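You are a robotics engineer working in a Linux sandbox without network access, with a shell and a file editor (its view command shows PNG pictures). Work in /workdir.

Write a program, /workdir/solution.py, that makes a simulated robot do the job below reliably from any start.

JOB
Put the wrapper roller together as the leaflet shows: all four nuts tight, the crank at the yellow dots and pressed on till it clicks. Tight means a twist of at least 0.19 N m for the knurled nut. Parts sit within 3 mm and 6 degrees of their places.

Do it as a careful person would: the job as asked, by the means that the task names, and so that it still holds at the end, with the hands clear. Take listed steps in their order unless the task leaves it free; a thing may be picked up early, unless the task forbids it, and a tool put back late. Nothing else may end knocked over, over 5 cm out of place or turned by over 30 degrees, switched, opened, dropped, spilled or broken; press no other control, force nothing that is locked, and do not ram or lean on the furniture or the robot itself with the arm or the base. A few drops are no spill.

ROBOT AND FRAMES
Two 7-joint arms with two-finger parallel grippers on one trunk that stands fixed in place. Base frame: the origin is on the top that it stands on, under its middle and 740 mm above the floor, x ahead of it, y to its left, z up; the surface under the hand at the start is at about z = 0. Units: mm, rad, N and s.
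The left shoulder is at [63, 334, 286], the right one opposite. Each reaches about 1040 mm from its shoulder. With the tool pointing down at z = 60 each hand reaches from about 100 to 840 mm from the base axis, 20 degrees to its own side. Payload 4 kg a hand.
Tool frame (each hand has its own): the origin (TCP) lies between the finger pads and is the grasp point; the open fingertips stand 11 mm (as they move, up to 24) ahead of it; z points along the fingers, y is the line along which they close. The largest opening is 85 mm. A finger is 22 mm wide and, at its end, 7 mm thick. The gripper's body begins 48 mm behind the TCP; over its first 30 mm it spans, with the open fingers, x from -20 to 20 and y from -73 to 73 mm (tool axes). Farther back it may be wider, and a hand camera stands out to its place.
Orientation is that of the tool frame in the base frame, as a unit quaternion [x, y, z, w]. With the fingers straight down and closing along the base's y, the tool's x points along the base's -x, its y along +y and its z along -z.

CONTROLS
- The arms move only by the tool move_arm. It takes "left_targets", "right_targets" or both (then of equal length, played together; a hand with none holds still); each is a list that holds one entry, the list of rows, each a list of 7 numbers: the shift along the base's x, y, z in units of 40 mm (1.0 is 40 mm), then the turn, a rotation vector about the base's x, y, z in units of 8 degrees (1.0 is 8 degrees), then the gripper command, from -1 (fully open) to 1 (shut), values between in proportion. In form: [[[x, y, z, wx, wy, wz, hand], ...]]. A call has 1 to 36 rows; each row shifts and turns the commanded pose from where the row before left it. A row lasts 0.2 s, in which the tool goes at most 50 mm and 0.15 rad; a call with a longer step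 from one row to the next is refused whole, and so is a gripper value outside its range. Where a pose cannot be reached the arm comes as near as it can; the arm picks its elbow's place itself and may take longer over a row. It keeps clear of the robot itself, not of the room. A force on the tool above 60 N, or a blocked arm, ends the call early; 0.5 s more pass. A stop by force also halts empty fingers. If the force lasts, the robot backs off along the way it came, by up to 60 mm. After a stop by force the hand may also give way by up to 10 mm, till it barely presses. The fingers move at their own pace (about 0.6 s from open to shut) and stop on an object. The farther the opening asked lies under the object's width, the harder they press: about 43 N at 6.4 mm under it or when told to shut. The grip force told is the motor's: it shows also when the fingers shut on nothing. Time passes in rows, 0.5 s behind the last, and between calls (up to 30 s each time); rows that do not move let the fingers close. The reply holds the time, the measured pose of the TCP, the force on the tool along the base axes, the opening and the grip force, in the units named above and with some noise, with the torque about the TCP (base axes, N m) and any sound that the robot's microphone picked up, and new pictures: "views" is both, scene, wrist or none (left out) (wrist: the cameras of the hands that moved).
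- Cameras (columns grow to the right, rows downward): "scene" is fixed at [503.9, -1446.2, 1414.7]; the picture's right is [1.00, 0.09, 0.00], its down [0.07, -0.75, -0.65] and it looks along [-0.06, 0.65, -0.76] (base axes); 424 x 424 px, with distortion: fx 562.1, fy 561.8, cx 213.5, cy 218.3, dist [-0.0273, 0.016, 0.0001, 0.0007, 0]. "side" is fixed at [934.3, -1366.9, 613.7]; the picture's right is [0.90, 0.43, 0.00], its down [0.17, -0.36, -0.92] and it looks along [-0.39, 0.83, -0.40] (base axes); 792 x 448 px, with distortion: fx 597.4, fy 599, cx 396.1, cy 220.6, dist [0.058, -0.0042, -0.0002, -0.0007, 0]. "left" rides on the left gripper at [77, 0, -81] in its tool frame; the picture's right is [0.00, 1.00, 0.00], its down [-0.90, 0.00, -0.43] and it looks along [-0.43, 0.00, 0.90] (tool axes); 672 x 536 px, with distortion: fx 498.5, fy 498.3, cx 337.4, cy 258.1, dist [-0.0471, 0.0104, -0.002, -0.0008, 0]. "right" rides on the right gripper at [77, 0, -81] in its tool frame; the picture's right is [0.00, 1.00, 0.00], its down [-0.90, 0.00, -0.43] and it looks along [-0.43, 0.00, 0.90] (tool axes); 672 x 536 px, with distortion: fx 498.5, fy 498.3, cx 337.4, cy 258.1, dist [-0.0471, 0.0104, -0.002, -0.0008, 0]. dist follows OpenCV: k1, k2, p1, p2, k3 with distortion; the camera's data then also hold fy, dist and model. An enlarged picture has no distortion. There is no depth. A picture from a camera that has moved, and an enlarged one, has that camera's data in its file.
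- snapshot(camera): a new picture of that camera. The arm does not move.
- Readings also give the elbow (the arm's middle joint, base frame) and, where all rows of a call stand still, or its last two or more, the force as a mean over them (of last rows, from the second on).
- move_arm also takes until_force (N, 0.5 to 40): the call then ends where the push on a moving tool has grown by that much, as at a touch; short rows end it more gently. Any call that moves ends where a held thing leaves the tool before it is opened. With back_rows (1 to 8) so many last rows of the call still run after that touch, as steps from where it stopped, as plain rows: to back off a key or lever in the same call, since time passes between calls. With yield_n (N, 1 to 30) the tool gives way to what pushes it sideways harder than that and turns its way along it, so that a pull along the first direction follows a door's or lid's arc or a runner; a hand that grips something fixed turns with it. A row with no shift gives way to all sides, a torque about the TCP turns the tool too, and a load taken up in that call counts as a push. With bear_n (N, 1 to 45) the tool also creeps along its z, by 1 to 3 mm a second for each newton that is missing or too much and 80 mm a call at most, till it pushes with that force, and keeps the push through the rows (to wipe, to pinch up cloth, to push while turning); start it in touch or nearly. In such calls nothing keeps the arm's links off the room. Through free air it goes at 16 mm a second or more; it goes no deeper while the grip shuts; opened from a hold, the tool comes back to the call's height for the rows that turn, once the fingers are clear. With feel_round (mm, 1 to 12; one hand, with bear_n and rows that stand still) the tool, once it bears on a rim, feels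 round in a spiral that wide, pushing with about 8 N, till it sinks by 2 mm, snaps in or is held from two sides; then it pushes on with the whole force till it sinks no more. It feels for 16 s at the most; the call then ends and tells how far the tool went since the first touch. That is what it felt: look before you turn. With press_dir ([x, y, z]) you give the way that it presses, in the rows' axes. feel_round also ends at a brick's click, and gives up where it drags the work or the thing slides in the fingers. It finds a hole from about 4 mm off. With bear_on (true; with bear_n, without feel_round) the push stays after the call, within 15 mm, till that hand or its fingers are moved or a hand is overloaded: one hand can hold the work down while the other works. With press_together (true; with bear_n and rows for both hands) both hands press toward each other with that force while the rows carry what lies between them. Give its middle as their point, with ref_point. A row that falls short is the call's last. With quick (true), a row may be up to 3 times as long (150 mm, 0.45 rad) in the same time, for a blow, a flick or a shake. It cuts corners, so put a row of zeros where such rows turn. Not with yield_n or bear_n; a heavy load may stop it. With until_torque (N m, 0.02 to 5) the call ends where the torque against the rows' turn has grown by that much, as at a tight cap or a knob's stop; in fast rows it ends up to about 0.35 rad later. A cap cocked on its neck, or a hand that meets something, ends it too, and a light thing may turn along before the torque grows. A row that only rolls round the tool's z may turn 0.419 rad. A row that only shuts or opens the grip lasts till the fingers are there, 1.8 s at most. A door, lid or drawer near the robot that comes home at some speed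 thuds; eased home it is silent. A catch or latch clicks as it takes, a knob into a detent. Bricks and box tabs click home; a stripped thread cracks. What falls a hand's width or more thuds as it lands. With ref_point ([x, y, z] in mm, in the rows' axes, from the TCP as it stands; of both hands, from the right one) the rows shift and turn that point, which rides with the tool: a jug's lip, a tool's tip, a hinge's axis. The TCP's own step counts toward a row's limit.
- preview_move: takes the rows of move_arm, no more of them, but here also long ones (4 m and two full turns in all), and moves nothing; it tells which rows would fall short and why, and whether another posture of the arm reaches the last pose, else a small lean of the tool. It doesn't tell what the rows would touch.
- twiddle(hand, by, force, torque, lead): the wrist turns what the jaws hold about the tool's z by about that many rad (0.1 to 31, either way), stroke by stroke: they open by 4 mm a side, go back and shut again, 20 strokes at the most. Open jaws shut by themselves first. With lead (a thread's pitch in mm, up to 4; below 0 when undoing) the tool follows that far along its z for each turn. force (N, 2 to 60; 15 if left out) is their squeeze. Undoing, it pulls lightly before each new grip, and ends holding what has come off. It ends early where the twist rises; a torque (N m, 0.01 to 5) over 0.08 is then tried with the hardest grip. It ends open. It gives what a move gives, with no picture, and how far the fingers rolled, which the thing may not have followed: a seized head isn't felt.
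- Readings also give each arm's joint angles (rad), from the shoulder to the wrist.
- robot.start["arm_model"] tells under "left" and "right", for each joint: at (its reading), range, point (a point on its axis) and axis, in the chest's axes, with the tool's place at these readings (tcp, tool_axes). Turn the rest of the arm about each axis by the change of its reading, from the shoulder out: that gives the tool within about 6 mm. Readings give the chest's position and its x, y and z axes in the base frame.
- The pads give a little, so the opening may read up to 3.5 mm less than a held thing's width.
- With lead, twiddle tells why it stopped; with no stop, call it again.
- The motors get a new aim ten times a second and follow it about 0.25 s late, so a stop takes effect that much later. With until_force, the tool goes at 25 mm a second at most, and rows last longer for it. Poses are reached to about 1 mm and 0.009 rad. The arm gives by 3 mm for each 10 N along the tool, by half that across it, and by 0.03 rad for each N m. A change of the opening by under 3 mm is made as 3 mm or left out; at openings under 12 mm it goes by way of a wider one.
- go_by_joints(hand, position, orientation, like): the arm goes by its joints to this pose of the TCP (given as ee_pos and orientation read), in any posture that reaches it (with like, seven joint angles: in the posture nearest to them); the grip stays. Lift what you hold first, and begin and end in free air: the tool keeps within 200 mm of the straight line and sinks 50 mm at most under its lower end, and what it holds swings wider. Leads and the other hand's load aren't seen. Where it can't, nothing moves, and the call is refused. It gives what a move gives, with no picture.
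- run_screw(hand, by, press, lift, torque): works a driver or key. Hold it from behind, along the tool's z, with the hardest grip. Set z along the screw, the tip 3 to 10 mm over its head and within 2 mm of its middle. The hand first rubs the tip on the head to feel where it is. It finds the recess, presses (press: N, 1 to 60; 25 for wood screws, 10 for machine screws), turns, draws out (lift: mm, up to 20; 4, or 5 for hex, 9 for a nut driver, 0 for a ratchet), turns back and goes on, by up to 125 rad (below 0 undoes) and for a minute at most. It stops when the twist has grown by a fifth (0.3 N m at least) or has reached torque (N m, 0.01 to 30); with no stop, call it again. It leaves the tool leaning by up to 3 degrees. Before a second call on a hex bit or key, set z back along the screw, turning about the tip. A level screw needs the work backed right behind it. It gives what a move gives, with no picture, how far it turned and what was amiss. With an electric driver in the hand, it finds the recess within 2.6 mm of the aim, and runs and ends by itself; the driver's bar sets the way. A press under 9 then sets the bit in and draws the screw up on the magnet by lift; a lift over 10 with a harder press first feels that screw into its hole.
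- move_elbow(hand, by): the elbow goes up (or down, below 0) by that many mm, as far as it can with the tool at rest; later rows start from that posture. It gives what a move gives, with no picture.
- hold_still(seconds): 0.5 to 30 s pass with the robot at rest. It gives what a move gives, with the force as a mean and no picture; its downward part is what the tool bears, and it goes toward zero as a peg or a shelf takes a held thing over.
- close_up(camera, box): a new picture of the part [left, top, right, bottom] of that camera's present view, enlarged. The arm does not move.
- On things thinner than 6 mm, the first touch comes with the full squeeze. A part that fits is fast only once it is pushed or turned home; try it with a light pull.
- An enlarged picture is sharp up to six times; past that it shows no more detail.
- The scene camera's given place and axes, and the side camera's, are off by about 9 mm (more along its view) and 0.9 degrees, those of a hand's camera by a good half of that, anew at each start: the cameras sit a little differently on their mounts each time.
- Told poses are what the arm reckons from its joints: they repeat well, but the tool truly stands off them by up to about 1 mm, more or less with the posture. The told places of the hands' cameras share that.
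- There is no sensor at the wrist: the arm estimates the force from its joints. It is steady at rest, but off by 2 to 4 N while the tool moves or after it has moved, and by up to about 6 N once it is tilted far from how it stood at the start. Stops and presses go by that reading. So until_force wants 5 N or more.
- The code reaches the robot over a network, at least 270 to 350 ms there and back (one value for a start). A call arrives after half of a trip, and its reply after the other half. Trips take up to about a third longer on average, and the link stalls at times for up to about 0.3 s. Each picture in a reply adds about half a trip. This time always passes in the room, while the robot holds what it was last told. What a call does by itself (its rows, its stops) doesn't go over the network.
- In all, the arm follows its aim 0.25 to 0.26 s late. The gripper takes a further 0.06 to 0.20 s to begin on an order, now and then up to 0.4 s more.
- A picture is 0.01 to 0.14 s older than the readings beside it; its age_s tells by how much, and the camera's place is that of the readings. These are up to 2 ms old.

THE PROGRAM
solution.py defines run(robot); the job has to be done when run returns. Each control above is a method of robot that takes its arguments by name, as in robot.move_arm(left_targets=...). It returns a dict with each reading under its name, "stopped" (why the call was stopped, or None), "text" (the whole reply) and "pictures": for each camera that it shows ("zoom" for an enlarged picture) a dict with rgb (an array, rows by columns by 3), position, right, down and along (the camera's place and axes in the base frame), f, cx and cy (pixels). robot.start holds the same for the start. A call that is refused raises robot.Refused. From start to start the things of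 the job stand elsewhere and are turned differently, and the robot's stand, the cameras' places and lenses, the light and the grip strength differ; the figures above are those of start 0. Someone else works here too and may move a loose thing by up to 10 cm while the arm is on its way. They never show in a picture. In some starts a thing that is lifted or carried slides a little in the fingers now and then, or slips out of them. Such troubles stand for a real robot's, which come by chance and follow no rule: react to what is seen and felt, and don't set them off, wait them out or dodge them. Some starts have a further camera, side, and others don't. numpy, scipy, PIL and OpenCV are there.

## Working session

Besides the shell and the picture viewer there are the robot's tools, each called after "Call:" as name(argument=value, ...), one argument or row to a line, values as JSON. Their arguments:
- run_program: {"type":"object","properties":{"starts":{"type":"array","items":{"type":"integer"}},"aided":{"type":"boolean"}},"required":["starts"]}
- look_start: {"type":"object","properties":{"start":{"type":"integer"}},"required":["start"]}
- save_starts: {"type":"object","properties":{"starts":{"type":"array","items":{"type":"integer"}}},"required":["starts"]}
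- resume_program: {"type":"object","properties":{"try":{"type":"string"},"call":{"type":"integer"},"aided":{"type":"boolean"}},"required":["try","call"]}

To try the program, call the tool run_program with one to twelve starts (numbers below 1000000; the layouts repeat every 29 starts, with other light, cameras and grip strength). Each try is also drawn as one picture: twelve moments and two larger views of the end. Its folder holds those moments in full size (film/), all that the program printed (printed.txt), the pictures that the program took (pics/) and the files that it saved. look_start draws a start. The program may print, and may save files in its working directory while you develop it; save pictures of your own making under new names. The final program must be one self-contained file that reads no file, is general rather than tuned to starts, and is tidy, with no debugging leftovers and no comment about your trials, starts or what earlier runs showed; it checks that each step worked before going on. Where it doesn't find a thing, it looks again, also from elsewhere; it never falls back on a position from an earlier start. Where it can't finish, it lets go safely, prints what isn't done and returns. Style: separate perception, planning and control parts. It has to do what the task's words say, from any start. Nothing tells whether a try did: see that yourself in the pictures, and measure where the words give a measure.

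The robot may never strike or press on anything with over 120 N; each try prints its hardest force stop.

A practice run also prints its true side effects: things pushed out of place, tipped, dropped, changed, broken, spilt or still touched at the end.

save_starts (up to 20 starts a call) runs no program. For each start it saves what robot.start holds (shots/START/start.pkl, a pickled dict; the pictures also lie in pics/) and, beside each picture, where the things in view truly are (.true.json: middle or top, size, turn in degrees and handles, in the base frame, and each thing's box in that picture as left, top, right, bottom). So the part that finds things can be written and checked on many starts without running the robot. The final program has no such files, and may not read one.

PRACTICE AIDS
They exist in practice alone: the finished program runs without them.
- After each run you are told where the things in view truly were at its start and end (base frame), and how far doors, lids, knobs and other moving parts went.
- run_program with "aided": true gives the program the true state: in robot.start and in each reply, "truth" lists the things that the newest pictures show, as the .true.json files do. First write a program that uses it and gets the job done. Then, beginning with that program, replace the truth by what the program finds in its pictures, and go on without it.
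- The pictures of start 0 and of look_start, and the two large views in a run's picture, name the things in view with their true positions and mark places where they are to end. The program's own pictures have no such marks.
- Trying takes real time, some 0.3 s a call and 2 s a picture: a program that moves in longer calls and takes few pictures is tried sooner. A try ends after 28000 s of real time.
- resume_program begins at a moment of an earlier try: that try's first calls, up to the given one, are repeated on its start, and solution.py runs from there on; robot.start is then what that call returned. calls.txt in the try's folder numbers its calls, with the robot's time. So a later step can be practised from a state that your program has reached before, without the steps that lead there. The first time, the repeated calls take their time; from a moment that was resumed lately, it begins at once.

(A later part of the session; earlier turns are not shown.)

```bash
cd /workdir; wc -l src/*; cat src/g_hand.py
```

```text
   192 src/a_geometry.py
   257 src/b_models.py
   339 src/c_perception.py
   392 src/d_finding.py
   579 src/e_planning.py
   149 src/f_control.py
   424 src/g_hand.py
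   305 src/h_job.py
  2637 total


# ======================================================================================
# CONTROL: what one hand does with the parts
# ======================================================================================

class Hand:
    """One arm with its camera, at work on the things of the world."""

    PARKED = {"left": (0.8, -0.3, 0, 0.9, 0, 0.9), "right": (-0.3, -0.3, 0, 0.9, 0, 0.9)}
    TIGHT, TIGHT_ENOUGH = 0.28, 0.22

    def __init__(self, robot, side, world):
        self.robot, self.side, self.world = robot, side, world
        self.arm = Arm(robot, side)
        self.planner = Planner(self.arm.kinematics, world)
        self.mount = inverse(self.arm.tool) @ told_camera(robot.start["pictures"][side])
        self.mount_error = np.eye(4)
        self.calibrated = False
        self.load = None
        self.width = 0.0
        self.unsure = False

    # ---- getting about

    def park(self):
        """Draw the arm up and back, out of the other one's way."""
        arm = self.arm
        arm.follow([arm.kinematics.within_reach(pose(max(250 - arm.aim[2, 3], 0) * Z) @ arm.aim)])
        arm.follow([arm.kinematics.within_reach(pose((-20, -20, max(380 - arm.aim[2, 3], 0))) @ arm.aim)])
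        arm.take_posture(np.r_[self.PARKED[self.side], arm.read("joint angles")[6]])

    def clear_off(self):
        """Draw the empty hand straight up from among the things."""
        arm = self.arm
        rise = max(ROD_TOP + 45 - arm.aim[2, 3], 0)
        arm.follow([arm.kinematics.within_reach(pose(rise * Z) @ arm.aim, 6)], 8, until_force=15)

    def unpark(self):
        """Bring the hand down from its parking posture."""
        if self.arm.aim[2, 3] > 600 and not self.arm.take_posture(self.arm.kinematics.posture(self.planner.home())):
            raise Setback(f"the {self.side} arm does not come down")

    def move(self, path, stride=44.0, **options):
        """Follow a path that should be free."""
        stopped = self.arm.follow(path, stride, **options)
        self.check_hold()
        if stopped or norm(self.arm.tool[:3, 3] - path[-1][:3, 3]) > 8:
            raise Setback(f"the {self.side} arm did not get there ({stopped})")

    def travel(self, goal):
        """Go up, across and down to a pose, if need be from a fresh posture; gives False if there is no way."""
        self.arm.straighten()
        if self.arm.flipped and not self.load:
            self.hop(goal)
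        return self.swing(goal) or self.hop(goal) and self.swing(goal)

    def swing(self, goal):
        arm = self.arm
        for route in itertools.islice(self.planner.routes(arm.aim, goal, arm.gap, self.load), 5):
            if arm.reaches(route):
                self.move(route)
                arm.straighten()
                return True
        return False

    def hop(self, goal):
        """Go by the joints into a fresh posture on the way to a pose, if need be by way of the parking posture.

        Gives whether the arm moved so.
        """
        arm = self.arm
        arm.follow([self.planner.aloft(arm.aim, arm.gap, self.load)], 20, until_force=15)
        joints = arm.read("joint angles")
        postures = list(self.planner.hops(joints, goal, arm.gap, self.load))
        hopped = any(np.abs(posture - joints).max() > 0.1 and arm.take_posture(posture) for posture in postures)
        if not hopped and not self.load and all(np.abs(posture - joints).max() > 0.1 for posture in postures):
            self.park()
            self.unpark()
            hopped = True
        log("   hop", hopped, joints, arm.read("joint angles"))
        self.check_hold()
        return hopped

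    @property
    def squeeze(self):
        """How far under the width of what it holds the gripper is told to close."""
        return max(9, self.width / 3)

    def check_hold(self):
        if self.load and self.arm.gap < self.width - self.squeeze + 3.5:
            load, self.load = self.load.at(self.arm.tool @ self.load.pose), None
            raise Lost("slipped out of the fingers", load)

    # ---- looking

    def view(self):
        self.arm.rest()
        self.check_hold()
        picture = self.robot.snapshot(camera=self.side)["pictures"][self.side]
        fingers = Body(finger_shape(round(self.arm.gap)), told_camera(picture) @ inverse(self.mount))
        return View(picture, self.mount_error, fingers)

    def look_at(self, point, distance, facing=None, lean=-22 * DEG):
        """A view of a point from about that far, or None if the camera can't get there."""
        facing = heading(self.arm.aim @ TOOL_DOWN) if facing is None else facing
        for tool in itertools.islice(self.planner.viewpoints(self.mount, point, distance, facing, lean), 0, 16, 4):
            if self.travel(tool):
                if not self.load and self.arm.gap < 80:
                    self.arm.open_to(FULL_OPENING)
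                return self.view()
        return None

    def calibrate(self, plate):
        """Look at the plate from many sides to learn how the camera sits; gives the plate and the views."""
        views = []
        for facing, lean, distance in ((105, -25, 330), (135, 12, 400), (180, -5, 340), (225, 10, 400),
                                       (270, -25, 330), (330, 0, 340), (60, -10, 330), (20, 0, 330), (300, 10, 330)):
            tool = tool_pose((0, 0, 0), heading(plate.pose) + facing * DEG, lean * DEG)
            tool[:3, 3] = place(plate.pose, 45 * Z) - place(tool @ self.mount, distance * Z)
            near = self.arm.kinematics.within_reach(tool, 25)
            if len(views) < 6 and norm(near[:3, 3] - tool[:3, 3]) < 50 and self.arm.kinematics.effort(near) < 1:
                if self.travel(near):
                    views.append(self.view())
        if len(views) < 3:
            raise Setback("the plate could not be seen from enough sides")
        fitted = list(self.world.fitted.values())
        self.mount_error, plate = calibrate(views, plate, fitted)
        supports = [view.support(plate, fitted) for view in views]
        log("calibrated", self.mount_error[:3, 3], np.round(supports, 2), plate.pose[:3, 3])
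        if np.median(supports) < 0.5:
            raise Setback("the views of the plate do not agree")
        self.calibrated = True
        return plate, views

    # ---- picking up and putting down

    def pick(self, body, grasp):
        """Grip a loose part and lift it."""
        arm, world = self.arm, self.world
        arm.open_to(grasp.opening)
        if not self.travel(arm.kinematics.within_reach(backed(body.pose @ grasp.tool, 65), 6)):
            self.planner.failed.append(body.pose @ grasp.tool)
            raise Setback(f"there is no way to the {body.kind}")
        view, others = self.view(), world.bodies(body)
        seen = sighted(view, body if as_laid_out(body) else likelier(view, body, others), others)
        world.loose.remove(body)
        if seen is None:
            self.planner.failed.append(body.pose @ grasp.tool)
            world.mirages.append(body.centre)
            raise Lost("is not where it was", body, not as_laid_out(body))
        world.loose.append(seen)
        log("  pick", body.kind, seen.centre, "off", seen.centre - body.centre, rotation_between(body.pose, seen.pose)[2] / DEG,
            "support", round(view.support(seen, world.bodies(seen)), 2), "lean", round(np.arccos(min(1, -arm.tool[2, 2])) / DEG))
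        if norm(seen.corners - body.corners).max() > 6:
            raise Setback(f"the {body.kind} lies otherwise than thought")
        offset = arm.tool[:3, 3] - view.hand.pose[:3, 3]
        tool = pose(offset) @ seen.pose @ grasp.tool
        retreat = [backed(tool, distance) for distance in (30, 65)]
        if not arm.reaches([retreat[0], tool]):
            self.planner.failed.append(tool)
            raise Setback(f"the arm does not reach the {body.kind}")
        stopped = arm.follow([backed(tool, 45)], 10, until_force=8) or arm.follow([tool], 5, until_force=8)
        if not stopped:
            arm.settle(tool)
            self.width = grasp.width
            arm.open_to(self.width - self.squeeze)
            log("  gap", arm.gap, arm.read("gripper_force"), arm.read("wrist_force"))
        world.loose.remove(seen)
        if stopped or not grasp.width - 4.5 < arm.gap < grasp.width + 2.5:
            self.planner.failed.append(tool)
            arm.open_to(grasp.opening)
            arm.follow(retreat[1:], 20)
            raise Lost("was missed by the fingers", seen, not as_laid_out(seen))
        self.load = seen.at(inverse(grasp.tool))
        self.unsure = tilt_of(seen) > 2 * DEG
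        for shift, stride in zip(grasp.way_out, (4, 12)):
            self.move([arm.kinematics.within_reach(pose(shift) @ tool, 6)], stride)

    @property
    def grasp(self):
        return Grasp(inverse(self.load.pose), self.width)

    def inspect_load(self, view):
        """Measure how the held part sits in the fingers."""
        tool = view.hand.pose
        held = held_pose(view, self.load.at(tool @ self.load.pose), self.world.bodies())
        log("  load", pose_error(self.load.pose, inverse(tool) @ held.pose) / [1, 1, 1, DEG, DEG, DEG], round(view.support(held, self.world.bodies()), 2), self.arm.gap)
        self.load = held.at(inverse(tool) @ held.pose)
        return held

    def let_go(self, play):
        """Open the fingers a little and draw them back."""
        arm = self.arm
        self.load = None
        arm.open_to(self.width + play)
        arm.follow([arm.kinematics.within_reach(backed(arm.aim, 40), 4)], 8, until_force=15)

    def put_down(self, put, release):
        """Let the held part go at a pose on the table, from which it comes to lie as put."""
        arm = self.arm
        if not self.travel(backed(release @ inverse(self.load.pose), 35)):
            self.planner.failed.append(release @ inverse(self.load.pose))
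            raise Setback("there is no way to a free spot")
        self.inspect_load(self.view())
        tool = release @ inverse(self.load.pose)
        propped = abs(tool[2, 1]) > 0.3
        if not propped:
            tool[2, 3] += max(1.5 - hand_at(tool, self.width + 10).corners[:, 2].min(), 0)
        flat = norm(self.load.at(tool @ self.load.pose).corners - put.corners).max() < 1.5
        if not arm.follow([pose(8 * Z) @ tool], 10, until_force=12):
            arm.settle(pose(8 * Z) @ tool)
            arm.follow([pose(-(8 + 2 * flat + propped) * Z) @ arm.aim], 1.5, until_force=5)
        self.check_hold()
        flat &= norm(arm.tool[:3, 3] - tool[:3, 3]) < 4
        log("  put down", put.kind, put.centre, put.pose[2, :3], flat, propped, pose_error(tool, arm.tool)[:3], arm.read("wrist_force"))
        if propped:
            self.load = None
            arm.open_to(self.width + 4)
            arm.follow([pose(Z - 14 * unit(tool[:3, 2] * (1, 1, 0))) @ arm.aim], 3, until_force=15)
        self.let_go(18 if flat else 4 if propped else 10)
        if self.unsure or not flat:
            raise Lost("was left to find its rest", put)
        self.world.loose.append(put)

    def lay_down(self):
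        """Lower the held part, if there is one, until it touches something, and let it go there."""
        arm, load = self.arm, self.load
        if load:
            arm.follow([pose(-load.at(arm.aim @ load.pose).corners[:, 2].min() * Z) @ arm.aim], 5, until_force=6)
            laid = load.at(arm.tool @ load.pose)
            self.let_go(10)
            raise Lost("had to be laid down", laid)

    def shove(self, body, tool, opening, shift):
        """Push a part along with the shut fingers or, if they come with an opening, tow it between them."""
        arm = self.arm
        arm.open_to(opening)
        self.planner.failed.append(tool)
        if not self.travel(arm.kinematics.within_reach(backed(tool, 65), 6)):
            raise Setback(f"there is no way to the {body.kind}")
        self.world.loose.remove(body)
        if not arm.follow([tool], 5, until_force=8):
            arm.settle(tool)
            if opening:
                arm.open_to(8)
                arm.follow([pose(1.5 * Z) @ arm.aim, pose(1.5 * Z + shift) @ arm.aim], 3, until_force=12)
                arm.open_to(opening)
            else:
                arm.follow([pose(shift) @ arm.aim], 3, until_force=10)
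                arm.follow([pose(-3 * unit(shift)) @ arm.aim], 3)
        arm.follow([arm.kinematics.within_reach(backed(arm.aim, 65), 4)], 8, until_force=15)
        raise Lost("was moved aside", body.at(pose(shift) @ body.pose))

    # ---- fitting

    def present(self, step):
        """Carry the held part to its seat; gives the turn with which it goes in."""
        world = self.world
        for _ in range(2):
            fit = self.planner.fitting(step, self.grasp, world.bodies())
            if fit is None:
                break
            if self.travel(self.planner.over_seat(step, fit[1]) @ inverse(self.load.pose)):
                return fit[1]
            self.planner.failed.append(world.plate.pose @ step.seat @ step.release @ fit[1] @ inverse(self.load.pose))
        raise Setback(f"the {step.name} can't be brought to its place as it is held")

    def line_up(self, step, turn, distance):
        """Bring the held part in line with its seat, that far off; gives the tool's pose for letting it go."""
        arm = self.arm
        for _ in range(4):
            view = self.view()
            held = self.inspect_load(view)
            seat = seat_in_view(view, self.world, step, held)
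            goal = pose(arm.tool[:3, 3] - view.hand.pose[:3, 3]) @ seat @ step.release @ turn @ inverse(self.load.pose)
            way = seat[:3, :3] @ (inverse(step.seat)[:3, :3] @ step.way)
            there = pose(distance * way) @ goal
            error = pose_error(arm.tool, there)
            log("  line up", error[:3], error[3:] / DEG)
            if norm(error[:3] - way * (error[:3] @ way)) < 0.7 and norm(error[:3]) < 2 and norm(error[3:]) < 0.6 * DEG:
                break
            if error[2] < -14:
                arm.settle(pose(-error[2] * Z) @ there)
                self.move([pose(error[2] * Z) @ arm.aim], 5, until_force=8)
            else:
                arm.settle(there)
        return goal, way

    def push(self, goal, way, stages, force):
        """Go straight toward a goal in stages of (distance left, stride); gives the distance left at the end."""
        arm = self.arm
        for left, stride in stages:
            step = left - (arm.tool[:3, 3] - goal[:3, 3]) @ way
            if step < 0 and arm.follow([pose(step * way) @ arm.aim], stride, until_force=force):
                break
        arm.rest()
        self.check_hold()
        error = pose_error(goal, arm.tool)
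        log("  pushed", error[:3], error[3:] / DEG, arm.read("wrist_force"), arm.read("torque"))
        return error[:3] @ way

    def feed(self, goal, way, entry, slack=2.0):
        """Push the held part along its guides, feeling round where it catches; gives whether it got there."""
        stages = [(max(entry - 20, 5), 2), (5, 5), (-3, 1.5)]
        left = self.push(goal, way, stages, 7)
        for _ in range(3):
            if left < slack:
                break
            self.arm.feel(-way, 3)
            before, left = left, self.push(goal, way, stages, 7)
            if before - left < 1.5:
                break
        return left < slack

    def press_on(self, goal, way, entry):
        """Press the held crank on till it clicks, and draw the roller back to its middle; gives whether it clicked."""
        arm = self.arm
        arm.heard = ""
        if not self.feed(goal, way, entry, 6):
            return False
        for force in range(8, 27, 3):
            if "snap" not in arm.heard and "click" not in arm.heard:
                arm.bear(-way, force)
                self.check_hold()
                log("  bear", force, pose_error(goal, arm.tool)[:3] @ way, arm.read("wrist_force") @ way)
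        if "snap" not in arm.heard and "click" not in arm.heard:
            return False
        home = arm.tool[:3, 3] @ way
        for _ in range(16):
            arm.follow([pose(1.5 * way) @ arm.aim] * 2, 5)
            log("  draw", pose_error(goal, arm.tool)[:3] @ way, arm.read("wrist_force") @ way)
            if arm.tool[:3, 3] @ way > home + 4.2:
                break
        return True

    def plumb(self, crank):
        """Close the fingers loosely round the crank's handle where it should hang."""
        arm, others = self.arm, self.world.bodies()
        for grasp in self.planner.grasps(crank):
            tool = crank.pose @ grasp.tool
            if self.planner.has_access(tool, 60, others + [crank], 3):
                arm.open_to(60)
                if self.travel(backed(tool, 65)) and not arm.follow([tool], 5, until_force=8):
                    arm.settle(tool)
                    arm.open_to(30)
                    arm.open_to(22)
                    arm.open_to(40)
                arm.follow([backed(arm.aim, 40)], 8, until_force=15)
                return

    def tighten(self, nut):
        """Run a nut down from the start of its thread and tighten it."""
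        arm = self.arm
        arm.open_to(34)
        arm.follow([over_nut(nut.pose, arm.aim)], 5, until_force=10)
        arm.settle(arm.aim)
        expected, rolled, tight = 2 * np.pi * THREAD_LENGTH / THREAD_PITCH, 0.0, False
        for _ in range(10):
            angle, stopped = arm.screw(float(np.clip(expected + 3 - rolled, 5, 21)),
                                       self.TIGHT if rolled < expected + 6 else self.TIGHT_ENOUGH)
            rolled += angle
            log("  screw", angle, stopped, arm.tool[:3, 3] - nut.pose[:3, 3], arm.gap)
            tight = "torque asked" in stopped and rolled > expected - 7
            if tight or "nothing" in stopped or rolled > expected + 16:
                break
        arm.open_to(36)
        arm.follow([arm.kinematics.within_reach(backed(arm.aim, 40), 4)], 8, until_force=15)
        if not tight:
            raise Lost("did not get tight", nut)

    def run_down(self, step):
        """Tighten a nut that already sits on its rod."""
        nut = Body(PARTS["nut"].shape, self.world.plate.pose @ step.seat @ step.release, "nut")
        tools = [over_nut(nut.pose, tool_pose(np.zeros(3), facing)) for facing in np.arange(0, 360, 30) * DEG]
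        self.arm.open_to(40)
        if not self.travel(backed(min(tools, key=self.planner.effort), 40)):
            raise Lost("could not be reached on its rod", nut)
        self.tighten(nut)
        self.confirm(step)

    def insert(self, step):
        """Put the held part into its seat, make it fast if it has to be, and let it go."""
        arm = self.arm
        turn = self.present(step)
        for _ in range(3):
            goal, way = self.line_up(step, turn, step.entry + 4)
            if (self.press_on if step.kind == "crank" else self.feed)(goal, way, step.entry):
                break
            self.move([pose((step.entry + 4 - (arm.tool - goal)[:3, 3] @ way) * way) @ arm.aim], 5, until_force=20)
        else:
            self.planner.failed.append(goal)
            raise Setback(f"the {step.name} does not go in")
        if step.kind == "nut":
            nut, self.load = self.load.at(goal @ self.load.pose), None
            self.tighten(nut)
        else:
            self.let_go(25 if step.kind == "crank" else 8)
        self.confirm(step)

    def confirm(self, step):
        """Look whether a part that has been let go sits in its place; a crank is made to hang straight."""
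        world, known = self.world, self.world.bodies()
        seat = world.plate.pose @ step.seat
        guess = body = Body(PARTS[step.kind].shape, seat, step.kind)
        for _ in range(3 if step.kind == "crank" else 0):
            self.arm.rest(3)
            guess = hanging_crank(self.view(), seat, known)
            log("  crank hangs", rotation_between(seat, guess.pose) @ seat[:3, 0] / DEG, place(inverse(seat), guess.pose[:3, 3]))
            if norm(rotation_between(seat, guess.pose)) < 3 * DEG:
                break
            self.plumb(body)
        views = [self.view()]
        for turn in (90, -90, 180, None):
            support, seen = joint_fit(views, guess, known, 2.5)
            shift, tilt = misplacement(seen, seat)
            log("  confirm", round(support, 2), seat[:3, :3].T @ shift, tilt / DEG)
            if support > 0.45 and norm(shift) < (3 if len(views) > 1 else 4) and tilt < 5 * DEG:
                world.fitted[step.name] = body
                return
            if turn is not None:
                facing = heading(views[0].hand.pose @ TOOL_DOWN) + turn * DEG
                views += filter(None, [self.look_at(body.centre, 230, facing)])
        raise Lost("does not sit in its place", body)
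```

```bash
cd /workdir; cat src/h_job.py; cat src/f_control.py
```

```text
# ======================================================================================
# THE JOB: the steps in their order, and what to do when one goes wrong
# ======================================================================================

class Job:
    """The whole assembly."""

    def __init__(self, robot):
        self.world = World([])
        self.right, self.left = (Hand(robot, side, self.world) for side in ("right", "left"))
        shoulders = [hand.arm.kinematics.shoulder for hand in (self.right, self.left)]
        self.world.room.append(Body(stand_shape(shoulders), np.eye(4), "stand"))
        self.hand = self.right
        self.grey = None
        self.last_seen = {}

    def use(self, hand):
        """Go on with this hand, the other one out of the way."""
        if hand is not self.hand:
            log("USE", hand.side)
            self.hand.park()
            self.hand = hand
        hand.unpark()
        if not hand.calibrated:
            hand.calibrate(self.world.plate)

    def find_workplace(self):
        """Find the plate, calibrate the camera on it, and find what stands behind it."""
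        hand, world = self.hand, self.world
        for spot in ((380, -300, 0), (300, -220, 0), (330, -380, 0), (420, -220, 0), (250, -300, 0), (450, -400, 0)):
            view = hand.look_at(np.array(spot, float), 470, 90 * DEG)
            plate = view and find_plate(view, world.room)
            if plate:
                break
        else:
            raise Setback("the plate was not found")
        world.plate, views = hand.calibrate(plate)
        self.grey = plate_grey(views, world.plate)
        wall = Body(WALL, world.plate.pose @ pose(LEAFLET_Y * Y), "wall")
        world.room.append(wall)
        rollers = place(world.plate.pose, (0, CRADLE_Y, 40))
        for facing in (105, 60, 150):
            view = hand.look_at(rollers, 400, heading(world.plate.pose) + facing * DEG)
            found = find_rollers(view, world.plate, self.grey) if view else []
            views += [view] if view else []
            if len(found) == 3:
                break
        else:
            raise Setback("the rollers were not found")
        world.room += [found[0], find_leaflet(views, world.plate)]
        world.loose += found[1:]
        return views

    def notice(self, view, all_rests):
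        """Add the missing parts that a view shows; they oust those that it should show and does not."""
        world = self.world
        doubtful = [body for body in world.loose for others in [world.bodies(body)]
                    if view.sight(body, others) > 0.7 and not sighted(view, body, others)]
        for kind in ("frame", "ramp", "block", "bar", "crank", "nut", "drive roller", "pressure roller"):
            if kind in world.missing(*doubtful):
                rests = [up for tier in PARTS[kind].tiers[:None if all_rests else 1] for up in tier[:4]]
                world.loose += find_parts(view, kind, rests, self.grey, world.bodies(*doubtful), world.on_bench)
        for body in doubtful:
            ousted = body.kind not in world.missing(*doubtful) or any(map(body.overlaps, world.loose_but(*doubtful)))
            log("  doubtful", body.kind, body.centre, ousted)
            if ousted:
                world.loose.remove(body)

    def survey(self, centre, radius, views=(), all_rests=False):
        """Look over the table about a point until no part is missing."""
        world = self.world
        spots = world.spots(30)
        spots = spots[norm((spots - centre)[:, :2]) < radius]
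        views = list(views)
        for _ in range(20):
            for view in views:
                self.notice(view, all_rests)
            for view in views:
                spots = spots[~covered(view, spots, world.bodies())]
            spots = spots[np.min([body.distance(spots + 5 * Z) for body in world.bodies()], 0) > 8]
            log("survey", len(spots), world.missing())
            if not world.missing() or not len(spots):
                return
            weights = np.exp(-2 * (norm(spots - centre) / radius) ** 2)
            target = spots[np.argmax((norm(spots[:, None] - spots) < 150) @ weights)]
            views = list(filter(None, [self.hand.look_at(target, 430)]))
            spots = spots[norm(spots - target) > (45 if views else 100)]

    def look_round(self, spot):
        """Views of a spot from three sides."""
        facing, target = heading(self.hand.arm.aim @ TOOL_DOWN), spot * (1, 1, 0) + 35 * Z
        views = [self.hand.look_at(target, 320, facing + turn * DEG, -10 * DEG) for turn in (0, 110, -110)]
        return list(filter(None, views))

    def look_under(self):
        """Slanting views of the plate under the rollers."""
        plate = self.world.plate.pose
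        views = [self.hand.look_at(place(plate, (x, 0, PLATE_TOP + 8)), 320, heading(plate) + turn * DEG, 20 * DEG)
                 for x, turn in ((-25, 105), (25, 75), (25, -75), (-25, -105))]
        return list(filter(None, views))

    def make_out(self, views, kind, spot, guesses):
        """Seek a fallen part about a spot, after measuring anew the parts that it may have hit: (sureness, body)."""
        world, doubtful = self.world, []
        for index, other in enumerate(world.loose):
            if views and norm((other.centre - spot)[:2]) < 130 + other.shape.radius:
                seen = knocked(views, other, world.bodies(other))
                world.loose[index] = seen or other
                doubtful += [] if seen else [other]
        sureness, body = find_fallen(views, kind, self.grey, world.bodies(*doubtful), spot, guesses)
        if sureness > 1:
            world.loose[:] = world.loose_but(*filter(body.overlaps, doubtful))
        return sureness, body

    def examine(self, kind, spot, step, guesses=()):
        """Look from several sides for a part that fell about a spot, perhaps onto its guides or into its seat."""
        world, hand, seat = self.world, self.hand, self.world.plate.pose @ step.seat
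        guided = kind == step.kind != "crank"
        if guided and norm((spot - seat[:3, 3])[:2]) < 60:
            guesses = [*guesses, *(Body(PARTS[kind].shape, pose(height * Z) @ seat, kind)
                                   for height in np.arange(0, step.entry + step.release[2, 3] + 3, 3))]
        views = self.look_round(spot)
        sureness, body = self.make_out(views, kind, spot, guesses)
        if 0.45 < sureness <= 1 and norm((body.centre - spot)[:2]) > 60 and world.on_bench(body.centre):
            sureness, body = self.make_out(self.look_round(body.centre), kind, body.centre, [body])
        if sureness <= 1 and "drive roller" in world.fitted and norm((spot - world.plate.centre)[:2]) < 130:
            sureness, body = self.make_out(self.look_under(), kind, world.plate.centre, guesses)
        if sureness > 1 and not world.is_mirage(body):
            shift, tilt = misplacement(body, seat)
            guided &= norm(shift[:2]) < 3 and tilt < 6 * DEG
            log("  examined", shift, tilt / DEG)
            if guided and kind == "nut" and abs(shift[2] - THREAD_LENGTH) < 3:
                hand.run_down(step)
            elif guided and kind != "nut" and abs(shift[2]) < 2.5:
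                world.fitted[step.name] = body.at(seat)
            else:
                world.loose.append(body)
        return views

    def rummage(self, centre, radius, step, views=()):
        """Look over the table for parts that may lie any way up, and make sure of each from several sides."""
        known = self.world.loose_but()
        self.survey(centre, radius, views, all_rests=True)
        for body in self.world.loose_but(*known):
            self.world.loose.remove(body)
            self.examine(body.kind, body.centre, step, [body])

    def search(self, lost, step):
        """Look for a part about where it was lost."""
        kind, spot = lost.body.kind, lost.body.centre * (1, 1, 0)
        self.last_seen[kind] = spot
        self.hand.clear_off()
        views = self.examine(kind, spot, step, [lost.body]) if lost.fallen else []
        if self.world.missing():
            self.use(self.right)
            if lost.fallen:
                self.rummage(spot, 260, step, views)
            else:
                self.survey(spot, 160)
                if kind in self.world.missing():
                    self.examine(kind, spot, step, [lost.body])

    def hunt(self, step):
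        """Look everywhere for the part that a step needs."""
        world, middle = self.world, self.world.plate.centre * (1, 1, 0)
        self.use(self.right)
        self.rummage(middle, 620, step)
        spot = self.last_seen.get(step.kind, middle)
        for place_to_look in [spot, middle, *circle(spot, Z, 180, 6)[0]]:
            if step.kind not in world.missing():
                return
            if world.on_bench(place_to_look):
                self.examine(step.kind, place_to_look, step)

    def fit_one(self, step, parts, taker):
        """Take one of some parts straight to its seat; gives False if none lies well."""
        plans = [(taker.planner.direct(body, step, self.world.bodies(body)), body) for body in parts]
        plans = [(*plan, body) for plan, body in plans if plan]
        if plans:
            _, grasp, body = min(plans, key=lambda plan: plan[0])
            self.use(taker)
            taker.pick(body, grasp)
            taker.insert(step)
        return bool(plans)

    def move_one(self, step, parts, taker, shunned=()):
        """Set one of some parts down where it lies better for a step (if any); gives False if there is no way."""
        for body, hand in itertools.product(parts, (self.right, self.left)):
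            plan = hand.planner.relay(body, step, taker.planner, shunned)
            if plan:
                log("  RELAY", body.kind, hand.side, plan[1][0].centre)
                self.use(hand)
                hand.pick(body, plan[0])
                hand.put_down(*plan[1])
                return True
        return False

    def free_one(self, parts):
        """Make room about one of some parts: move a neighbour, or shove it; gives False if there is no way."""
        for body in parts:
            if self.move_one(None, self.right.planner.blockers(body), self.right, [body]):
                return True
        for body, hand in itertools.product(parts, (self.right, self.left)):
            plan = hand.planner.shove(body)
            if plan:
                log("  NUDGE", body.kind, hand.side, body.centre, plan[1], plan[2], plan[0][:3, 2])
                self.use(hand)
                hand.shove(body, *plan)
        return False

    def attempt(self, step):
        """Fit a part for a step, or else move something so that one can be fitted.

        Parts that have fallen onto the work come first, then those that need not be carried across it.
        """
        world = self.world
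        parts = [body for body in world.loose if body.kind == step.kind]
        strays = [body for body in parts if world.on_plate(body)]
        far = [body for body in parts
               if body not in strays and place(inverse(world.plate.pose), body.centre)[0] * step.seat[0, 3] < 0]
        for group in (strays, [body for body in parts if body not in strays + far], far):
            for taker in (hand for hand in (self.right, self.left) if group and hand.planner.serves(step)):
                if self.fit_one(step, group, taker) or self.move_one(step, group, taker):
                    return
            if group is strays and self.move_one(None, group, self.right) or self.free_one(group):
                return
        world.loose.remove(parts[0])
        world.mirages.append(parts[0].centre)
        raise Lost("can't be gripped where it lies", parts[0])

    def set_aside(self):
        """Put down whatever the hand still holds."""
        hand = self.hand
        if hand.load:
            held, part = hand.load.at(hand.arm.tool @ hand.load.pose), PARTS[hand.load.kind]
            for release in sorted(releases(held.kind, hand.grasp), key=lambda way: (part.tier(way.rest), way.cost)):
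                put = hand.planner.shelf(held, hand.grasp, release, hand.planner, lambda put: True)
                if put:
                    return hand.put_down(*put)
        hand.lay_down()

    def prepare(self):
        """Find the workplace and the parts; what fails here is begun anew once."""
        world = self.world
        self.left.park()
        try:
            views = self.find_workplace()
        except MISHAPS as mishap:
            log("SETBACK", mishap)
            world.room, world.plate = world.room[:1], None
            views = self.find_workplace()
        for _ in range(2):
            with contextlib.suppress(*MISHAPS):
                if world.missing():
                    self.survey(world.plate.centre * (1, 1, 0), 620, views)
            views = []

    def do(self, step):
        """Do one step, recovering from what goes wrong on the way."""
        world, clue, reason, hunts = self.world, None, "", 2
        for _ in range(40):
            try:
                self.set_aside()
                at_hand = any(body.kind == step.kind for body in world.loose)
                if clue:
                    lost, clue = clue, None
                    self.search(lost, step)
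                elif step.kind in world.missing() and hunts > at_hand:
                    hunts -= 1
                    self.hunt(step)
                elif at_hand:
                    self.attempt(step)
                else:
                    reason = f"no {step.kind} was found"
            except Lost as lost:
                log("LOST", lost)
                clue, reason = lost, lost
            except MISHAPS as mishap:
                log("SETBACK", repr(mishap))
                reason = mishap
            if step.name in world.fitted:
                return
        raise Setback(reason)

    def stand_down(self):
        """Put down whatever is still held, and take the hand clear of the work."""
        for action in (self.set_aside, self.hand.lay_down, self.hand.clear_off, self.hand.park):
            with contextlib.suppress(*MISHAPS):
                action()


def run(robot):
    job = Job(robot)
    try:
        job.prepare()
        for step in STEPS:
            job.do(step)
    except MISHAPS as reason:
        print(f"Stopped: {reason}.")
    finally:
        job.stand_down()
        undone = [step.name for step in STEPS if step.name not in job.world.fitted]
        print(f"Not done: {', '.join(undone)}." if undone else "The wrapper roller is put together.")


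# ======================================================================================
# CONTROL: moving one arm and its gripper
# ======================================================================================

class Setback(Exception):
    """A step did not work out; it may be tried again."""


class Lost(Setback):
    """A part is not where it was last thought to be; it should lie near there, and may have fallen."""

    def __init__(self, message, body, fallen=True):
        super().__init__(f"the {body.kind} {message}")
        self.body, self.fallen = body, fallen


# A picture that shows too little to go by makes a fit fail with one of the other errors.
MISHAPS = (Setback, ValueError, IndexError, cv2.error)


class Arm:
    """One arm: what it last read, where it was told to be, and its moves."""

    def __init__(self, robot, side):
        self.robot, self.side = robot, side
        self.reading = robot.start
        self.kinematics = Kinematics(robot.start, side)
        self.aim = self.tool
        self.command = -1.0
        self.heard = ""

    def _call(self, control, **arguments):
        try:
            self.reading = getattr(self.robot, control)(**arguments)
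        except self.robot.Refused as refusal:
            raise Setback(f"{control} was refused: {refusal}")
        self.heard += str(self.reading.get("heard") or "")
        if self.reading.get("heard"): log("   HEARD", self.reading["heard"])
        return self.reading["stopped"]

    def read(self, name):
        return np.array(self.reading[f"{self.side}_{name}"], float)

    @property
    def tool(self):
        return pose(self.read("ee_pos"), Rotation.from_quat(self.read("orientation")).as_matrix())

    @property
    def gap(self):
        return float(self.read("finger_gap"))

    def _rows(self, path, stride=np.inf, turn=np.inf, sink=np.inf):
        """Rows that shift and turn by no more than is given; down among the things, they sink less."""
        rows = []
        for a, b in zip([self.aim] + path, path):
            shift, rotation = b[:3, 3] - a[:3, 3], rotation_between(a, b)
            descent = min(a[2, 3], 2 * ROD_TOP) - b[2, 3]
            count = int(np.ceil(max(1, norm(shift) / stride, norm(rotation) / turn, descent / sink)))
            rows += [[*(shift / count / 40).tolist(), *(rotation / count / (8 * DEG)).tolist(), self.command]] * count
        return rows

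    def _play(self, rows, **options):
        return self._call("move_arm", **{f"{self.side}_targets": [rows]}, **options)

    def _stay(self, count, **options):
        return self._play([[0.0] * 6 + [self.command]] * count, **options)

    def reaches(self, path):
        """Whether the robot says that it can follow a path from where it is."""
        try:
            reply = self.robot.preview_move(**{f"{self.side}_targets": [self._rows(path)]})
        except self.robot.Refused:
            return False
        if "fall short" in reply["text"]: log("   preview", reply["text"][:300])
        return "fall short" not in reply["text"]

    def follow(self, path, stride=44.0, **options):
        """Go through some poses; gives the reason if it was stopped."""
        rows, stopped = self._rows(path, stride, 0.14, 12), None
        for first in range(0, len(rows), 36):
            stopped = stopped or self._play(rows[first:first + 36], **options)
        self.aim = path[-1]
        if stopped: log("   stopped", stopped)
        if stopped or norm(self.tool[:3, 3] - self.aim[:3, 3]) > 5:
            self.rest()
            self.aim = self.tool
        return stopped

    def rest(self, seconds=0.5):
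        self._call("hold_still", seconds=seconds)

    def settle(self, goal):
        """Creep up on a pose nearby until the readings agree with it."""
        self.follow([nudged(self.aim, pose_error(self.tool, goal), self.aim[:3, 3])] * 3, 8)
        for _ in range(3):
            error = pose_error(self.tool, goal)
            if norm(error[:2]) < 0.45 and abs(error[2]) < 0.7 and norm(error[3:]) < 0.4 * DEG:
                break
            self.follow([nudged(self.aim, 0.7 * error, self.aim[:3, 3])] * 3, 8)

    def feel(self, way, width, force=8):
        """Bear on a rim and feel round for the opening."""
        self._stay(2, bear_n=force, feel_round=width, press_dir=way.tolist())
        log("   feel", self.reading["stopped"])
        self.rest()
        self.aim = self.tool

    def bear(self, way, force):
        """Push along a way with a force."""
        self._stay(3, bear_n=force, press_dir=way.tolist())
        self.rest()
        self.aim = self.tool

    def open_to(self, opening):
        self.command = float(np.clip(1 - 2 * opening / FULL_OPENING, -1, 1))
        self._stay(1)

    def screw(self, angle, torque):
        """Turn a nut down, stroke by stroke; gives how far the fingers rolled and why they stopped."""
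        stopped = self._call("twiddle", hand=self.side, by=angle, force=15, torque=torque, lead=THREAD_PITCH)
        self.aim = self.tool
        return float(self.reading.get("fingers rolled", 0)), stopped or ""

    def straighten(self):
        """Raise the elbow if it has sagged to one side; the tool stays where it is."""
        arm = self.kinematics
        sag = arm.shoulder[2] + arm.upper_arm * np.cos(arm.droop(self.aim)) - self.read("elbow")[2]
        if sag > 30:
            self._call("move_elbow", hand=self.side, by=float(sag))
            log("   elbow", sag, self.read("joint angles"), self.reading["stopped"])

    @property
    def flipped(self):
        """Whether the arm reaches over its own back, where its first joints come to their ends."""
        return self.read("joint angles")[1] < 0 < self.kinematics.droop(self.aim) - 0.1

    def take_posture(self, joints):
        """Go by the joints into a posture; gives whether it got there."""
        goal = self.kinematics.forward(joints)[0]
        try:
            stopped = self._call("go_by_joints", hand=self.side, position=goal[:3, 3].tolist(), like=joints.tolist(),
                                 orientation=Rotation.from_matrix(goal[:3, :3]).as_quat().tolist())
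        except Setback:
            log("   refused")
            return False
        self.aim = self.tool
        return not stopped
```

```bash
cd /workdir; cat x_dev.py; cat ev.sh; ls; ls runs 2>/dev/null | tail -5
```

```text
import pickle,time,json,os,sys,traceback,random
np.set_printoptions(precision=2,suppress=True,linewidth=200)
CFG=json.load(open('/workdir/cfg.json'))
START=int(os.getcwd().split('start')[-1])
CFG.update(next((v for k,v in sorted(CFG.get('from',{}).items(),key=lambda kv:-int(kv[0])) if START>=int(k)),{}))
_log=open('log.txt','w'); _trace=open('trace.txt','w'); G={}
def log(*w):
    print(*[round(float(x),2) if isinstance(x,(float,np.floating)) else x for x in w],file=_log,flush=True)
    if w[0] in('LOST','SETBACK') and 'job' in G: save(G['job'],G['robot'],'e%d'%G['robot'].n)
class Counted:
    def __init__(s,robot,n=0):
        s.r,s.n,s.start,s.Refused=robot,n,robot.start,robot.Refused; s.last=robot.start
        s.truth=[]; s.rng=random.Random(START); s.drops=CFG.get('chaos',0) if START>=CFG.get('chaos_from',1000) else 0
    def __getattr__(s,name):
        f=getattr(s.r,name)
        def call(**k):
            job=G.get('job'); h=job and job.hand
            if s.drops and h and h.load and name=='move_arm' and len(k)==1 and s.last[h.side+'_finger_gap']>h.width-4 and s.rng.random()<CFG.get('rate',0.04)*np.minimum(norm(np.array(k[h.side+'_targets'][0])[:,:3])*2,1).sum():
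                rows=k[h.side+'_targets'][0]; cut=s.rng.randrange(len(rows)); s.drops-=1; s.n+=3
                f(**{h.side+'_targets':[rows[:cut]+[[0]*6+[rows[0][6]]]]}); r=f(**{h.side+'_targets':[[[0]*6+[1-2*(h.width+6)/85]]*4]})
                log('CHAOS',h.load.kind,r[h.side+'_ee_pos'],'call',s.n)
                r=f(**{h.side+'_targets':[[[0]*6+[rows[0][6]]]]}); r['stopped']=r['stopped'] or 'the held thing left the tool'; s.last=r; return r
            s.n+=1
            r=f(**k)
            if r.get('truth') and r.get('pictures'): s.truth=r['truth']
            if 'time_s' in r:
                s.last=r; d=h.side if h else 'right'
                print(s.n,name,r['time_s'],r[d+'_ee_pos'],r[d+'_joint angles'],r[d+'_finger_gap'],r[d+'_gripper_force'],r[d+'_wrist_force'],str(r['stopped'])[:60],file=_trace,flush=True)
            return r
        return call
SH={'stand':None,'plate':PLATE,'cradle':CRADLE,'leaflet':LEAFLET,'wall':WALL,**{k:p.shape for k,p in PARTS.items()}}
def enc(b): return b and (b.kind,b.pose)
def dec(e): return e and Body(SH[e[0]],e[1],e[0])
def save(job,robot,tag):
    w=job.world
    d=dict(n=robot.n,room=[enc(b) for b in w.room[1:]],plate=enc(w.plate),loose=[enc(b) for b in w.loose],fitted={k:enc(b) for k,b in w.fitted.items()},grey=job.grey,side=job.hand.side,
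      hands={h.side:dict(err=h.mount_error,load=enc(h.load),width=h.width,aim=h.arm.aim,command=h.arm.command,reading={k:v for k,v in robot.last.items() if k!='pictures'}) for h in (job.left,job.right)},start=robot.start)
    pickle.dump(d,open(f'ck_{tag}.pkl','wb')); log('== CHECKPOINT',tag,'call',robot.n,'t',robot.last['time_s'],'real',round(time.time()-T0))
def restore(robot,path):
    d=pickle.load(open(path,'rb')); now=robot.start; robot.start=d['start']; robot.n=d['n']; job=Job(robot); w=job.world
    w.room+=[dec(e) for e in d['room']]; w.plate=dec(d['plate']); w.loose+=[dec(e) for e in d['loose']]; w.fitted.update({k:dec(e) for k,e in d['fitted'].items()}); job.grey=d['grey']
    for h in (job.left,job.right):
        e=d['hands'][h.side]; h.mount_error,h.load,h.width=e['err'],dec(e['load']),e['width']; h.arm.command,h.arm.reading=e['command'],now; robot.last=now; h.arm.aim=h.arm.tool; h.calibrated=norm(h.mount_error[:3,3])>0
        if h.side==d['side']: job.hand=h
    return job
T0=time.time()
NAME={'side frame':'frame','bridge bar':'bar','bearing block':'block','dough ramp':'ramp','knurled nut':'nut','crank':'crank','drive roller':'drive roller','pressure roller':'pressure roller'}
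def run(robot):
    robot=Counted(robot); G['robot']=robot
    try:
        if CFG.get('resume'): job=G['job']=restore(robot,'/workdir/runs/'+CFG['resume'])
        else: job=G['job']=Job(robot); job.prepare(); save(job,robot,'0')
        for i,step in enumerate(STEPS[:CFG.get('steps',99)]):
            if step.name not in job.world.fitted:
                log('STEP',step.name,'call',robot.n); job.do(step); save(job,robot,str(i+1))
        if CFG.get('extra'): exec(open('/workdir/'+CFG['extra']).read(),dict(globals(),job=job,robot=robot))
        else: job.stand_down()
    except Exception as e:
        log(traceback.format_exc()[-900:]); print('FAILED',repr(e)); G['job'].stand_down()
#!/bin/bash
# ev.sh RUN starts... : the events of some tries
r=$1; shift
for s in "$@"; do echo "== $s"; grep -E "STEP|BENCH|LOST|SETBACK|fallen|put down|RELAY|hop|preview|CHAOS|Error|NUDGE|crank hangs" runs/${r}_start$s/log.txt | awk '/^STEP/{s=$0;next} {if(s!="")print s; s=""; print}' | sed 's/ would fall short: row [0-9, ]*(/ /; s/ (1 is at the shoulder)//; s/; short by.*//; s/  */ /g' | cut -c1-130 | uniq -c | sed 's/^ *1 //' | head -${N:-40}; done
__pycache__
build.py
cfg.json
cfg_bench.json
det0.pkl
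det1.pkl
dev.py
devlib.py
e0.py
e1.py
e_drop.py
e_tip.py
e_tmp.py
ed.py
ed3.py
ed4.py
ed5.py
ed6.py
ed7.py
ev.sh
fallen_cases.pkl
final_preview.py
final_v1.py
fix.pkl
lg.sh
lib.py
lib_old.py
m1.py
m2.py
m3.py
m4.py
meas.py
mont.py
ms.py
o0
o1
p1.py
p2.py
p3.py
p4.py
pics
q1.py
runs
shots
solution.py
src
src_v1
src_v2
src_v3
src_v4
src_v5
src_v6
start0
t1.py
t10.py
t11.py
t12.py
t13.py
t14.py
t15.py
t16.py
t17.py
t18.py
t19.py
t2.py
t20.py
t21.py
t22.py
t23.py
t24.py
t25.py
t26.py
t27.py
t28.py
t29.py
t3.py
t30.py
t31.py
t32.py
t33.py
t34.py
t35.py
t36.py
t37.py
t38.py
t39.py
t4.py
t40.py
t41.py
t5.py
t6.py
t7.py
t8.py
t9.py
tidy1.py
tidy2.py
tr.py
truth.pkl
unused.py
v
x_dev.py
x_survey.py
x_t.py
050_start1026
050_start1027
050_start1028
051_start1025
052_start1020
```

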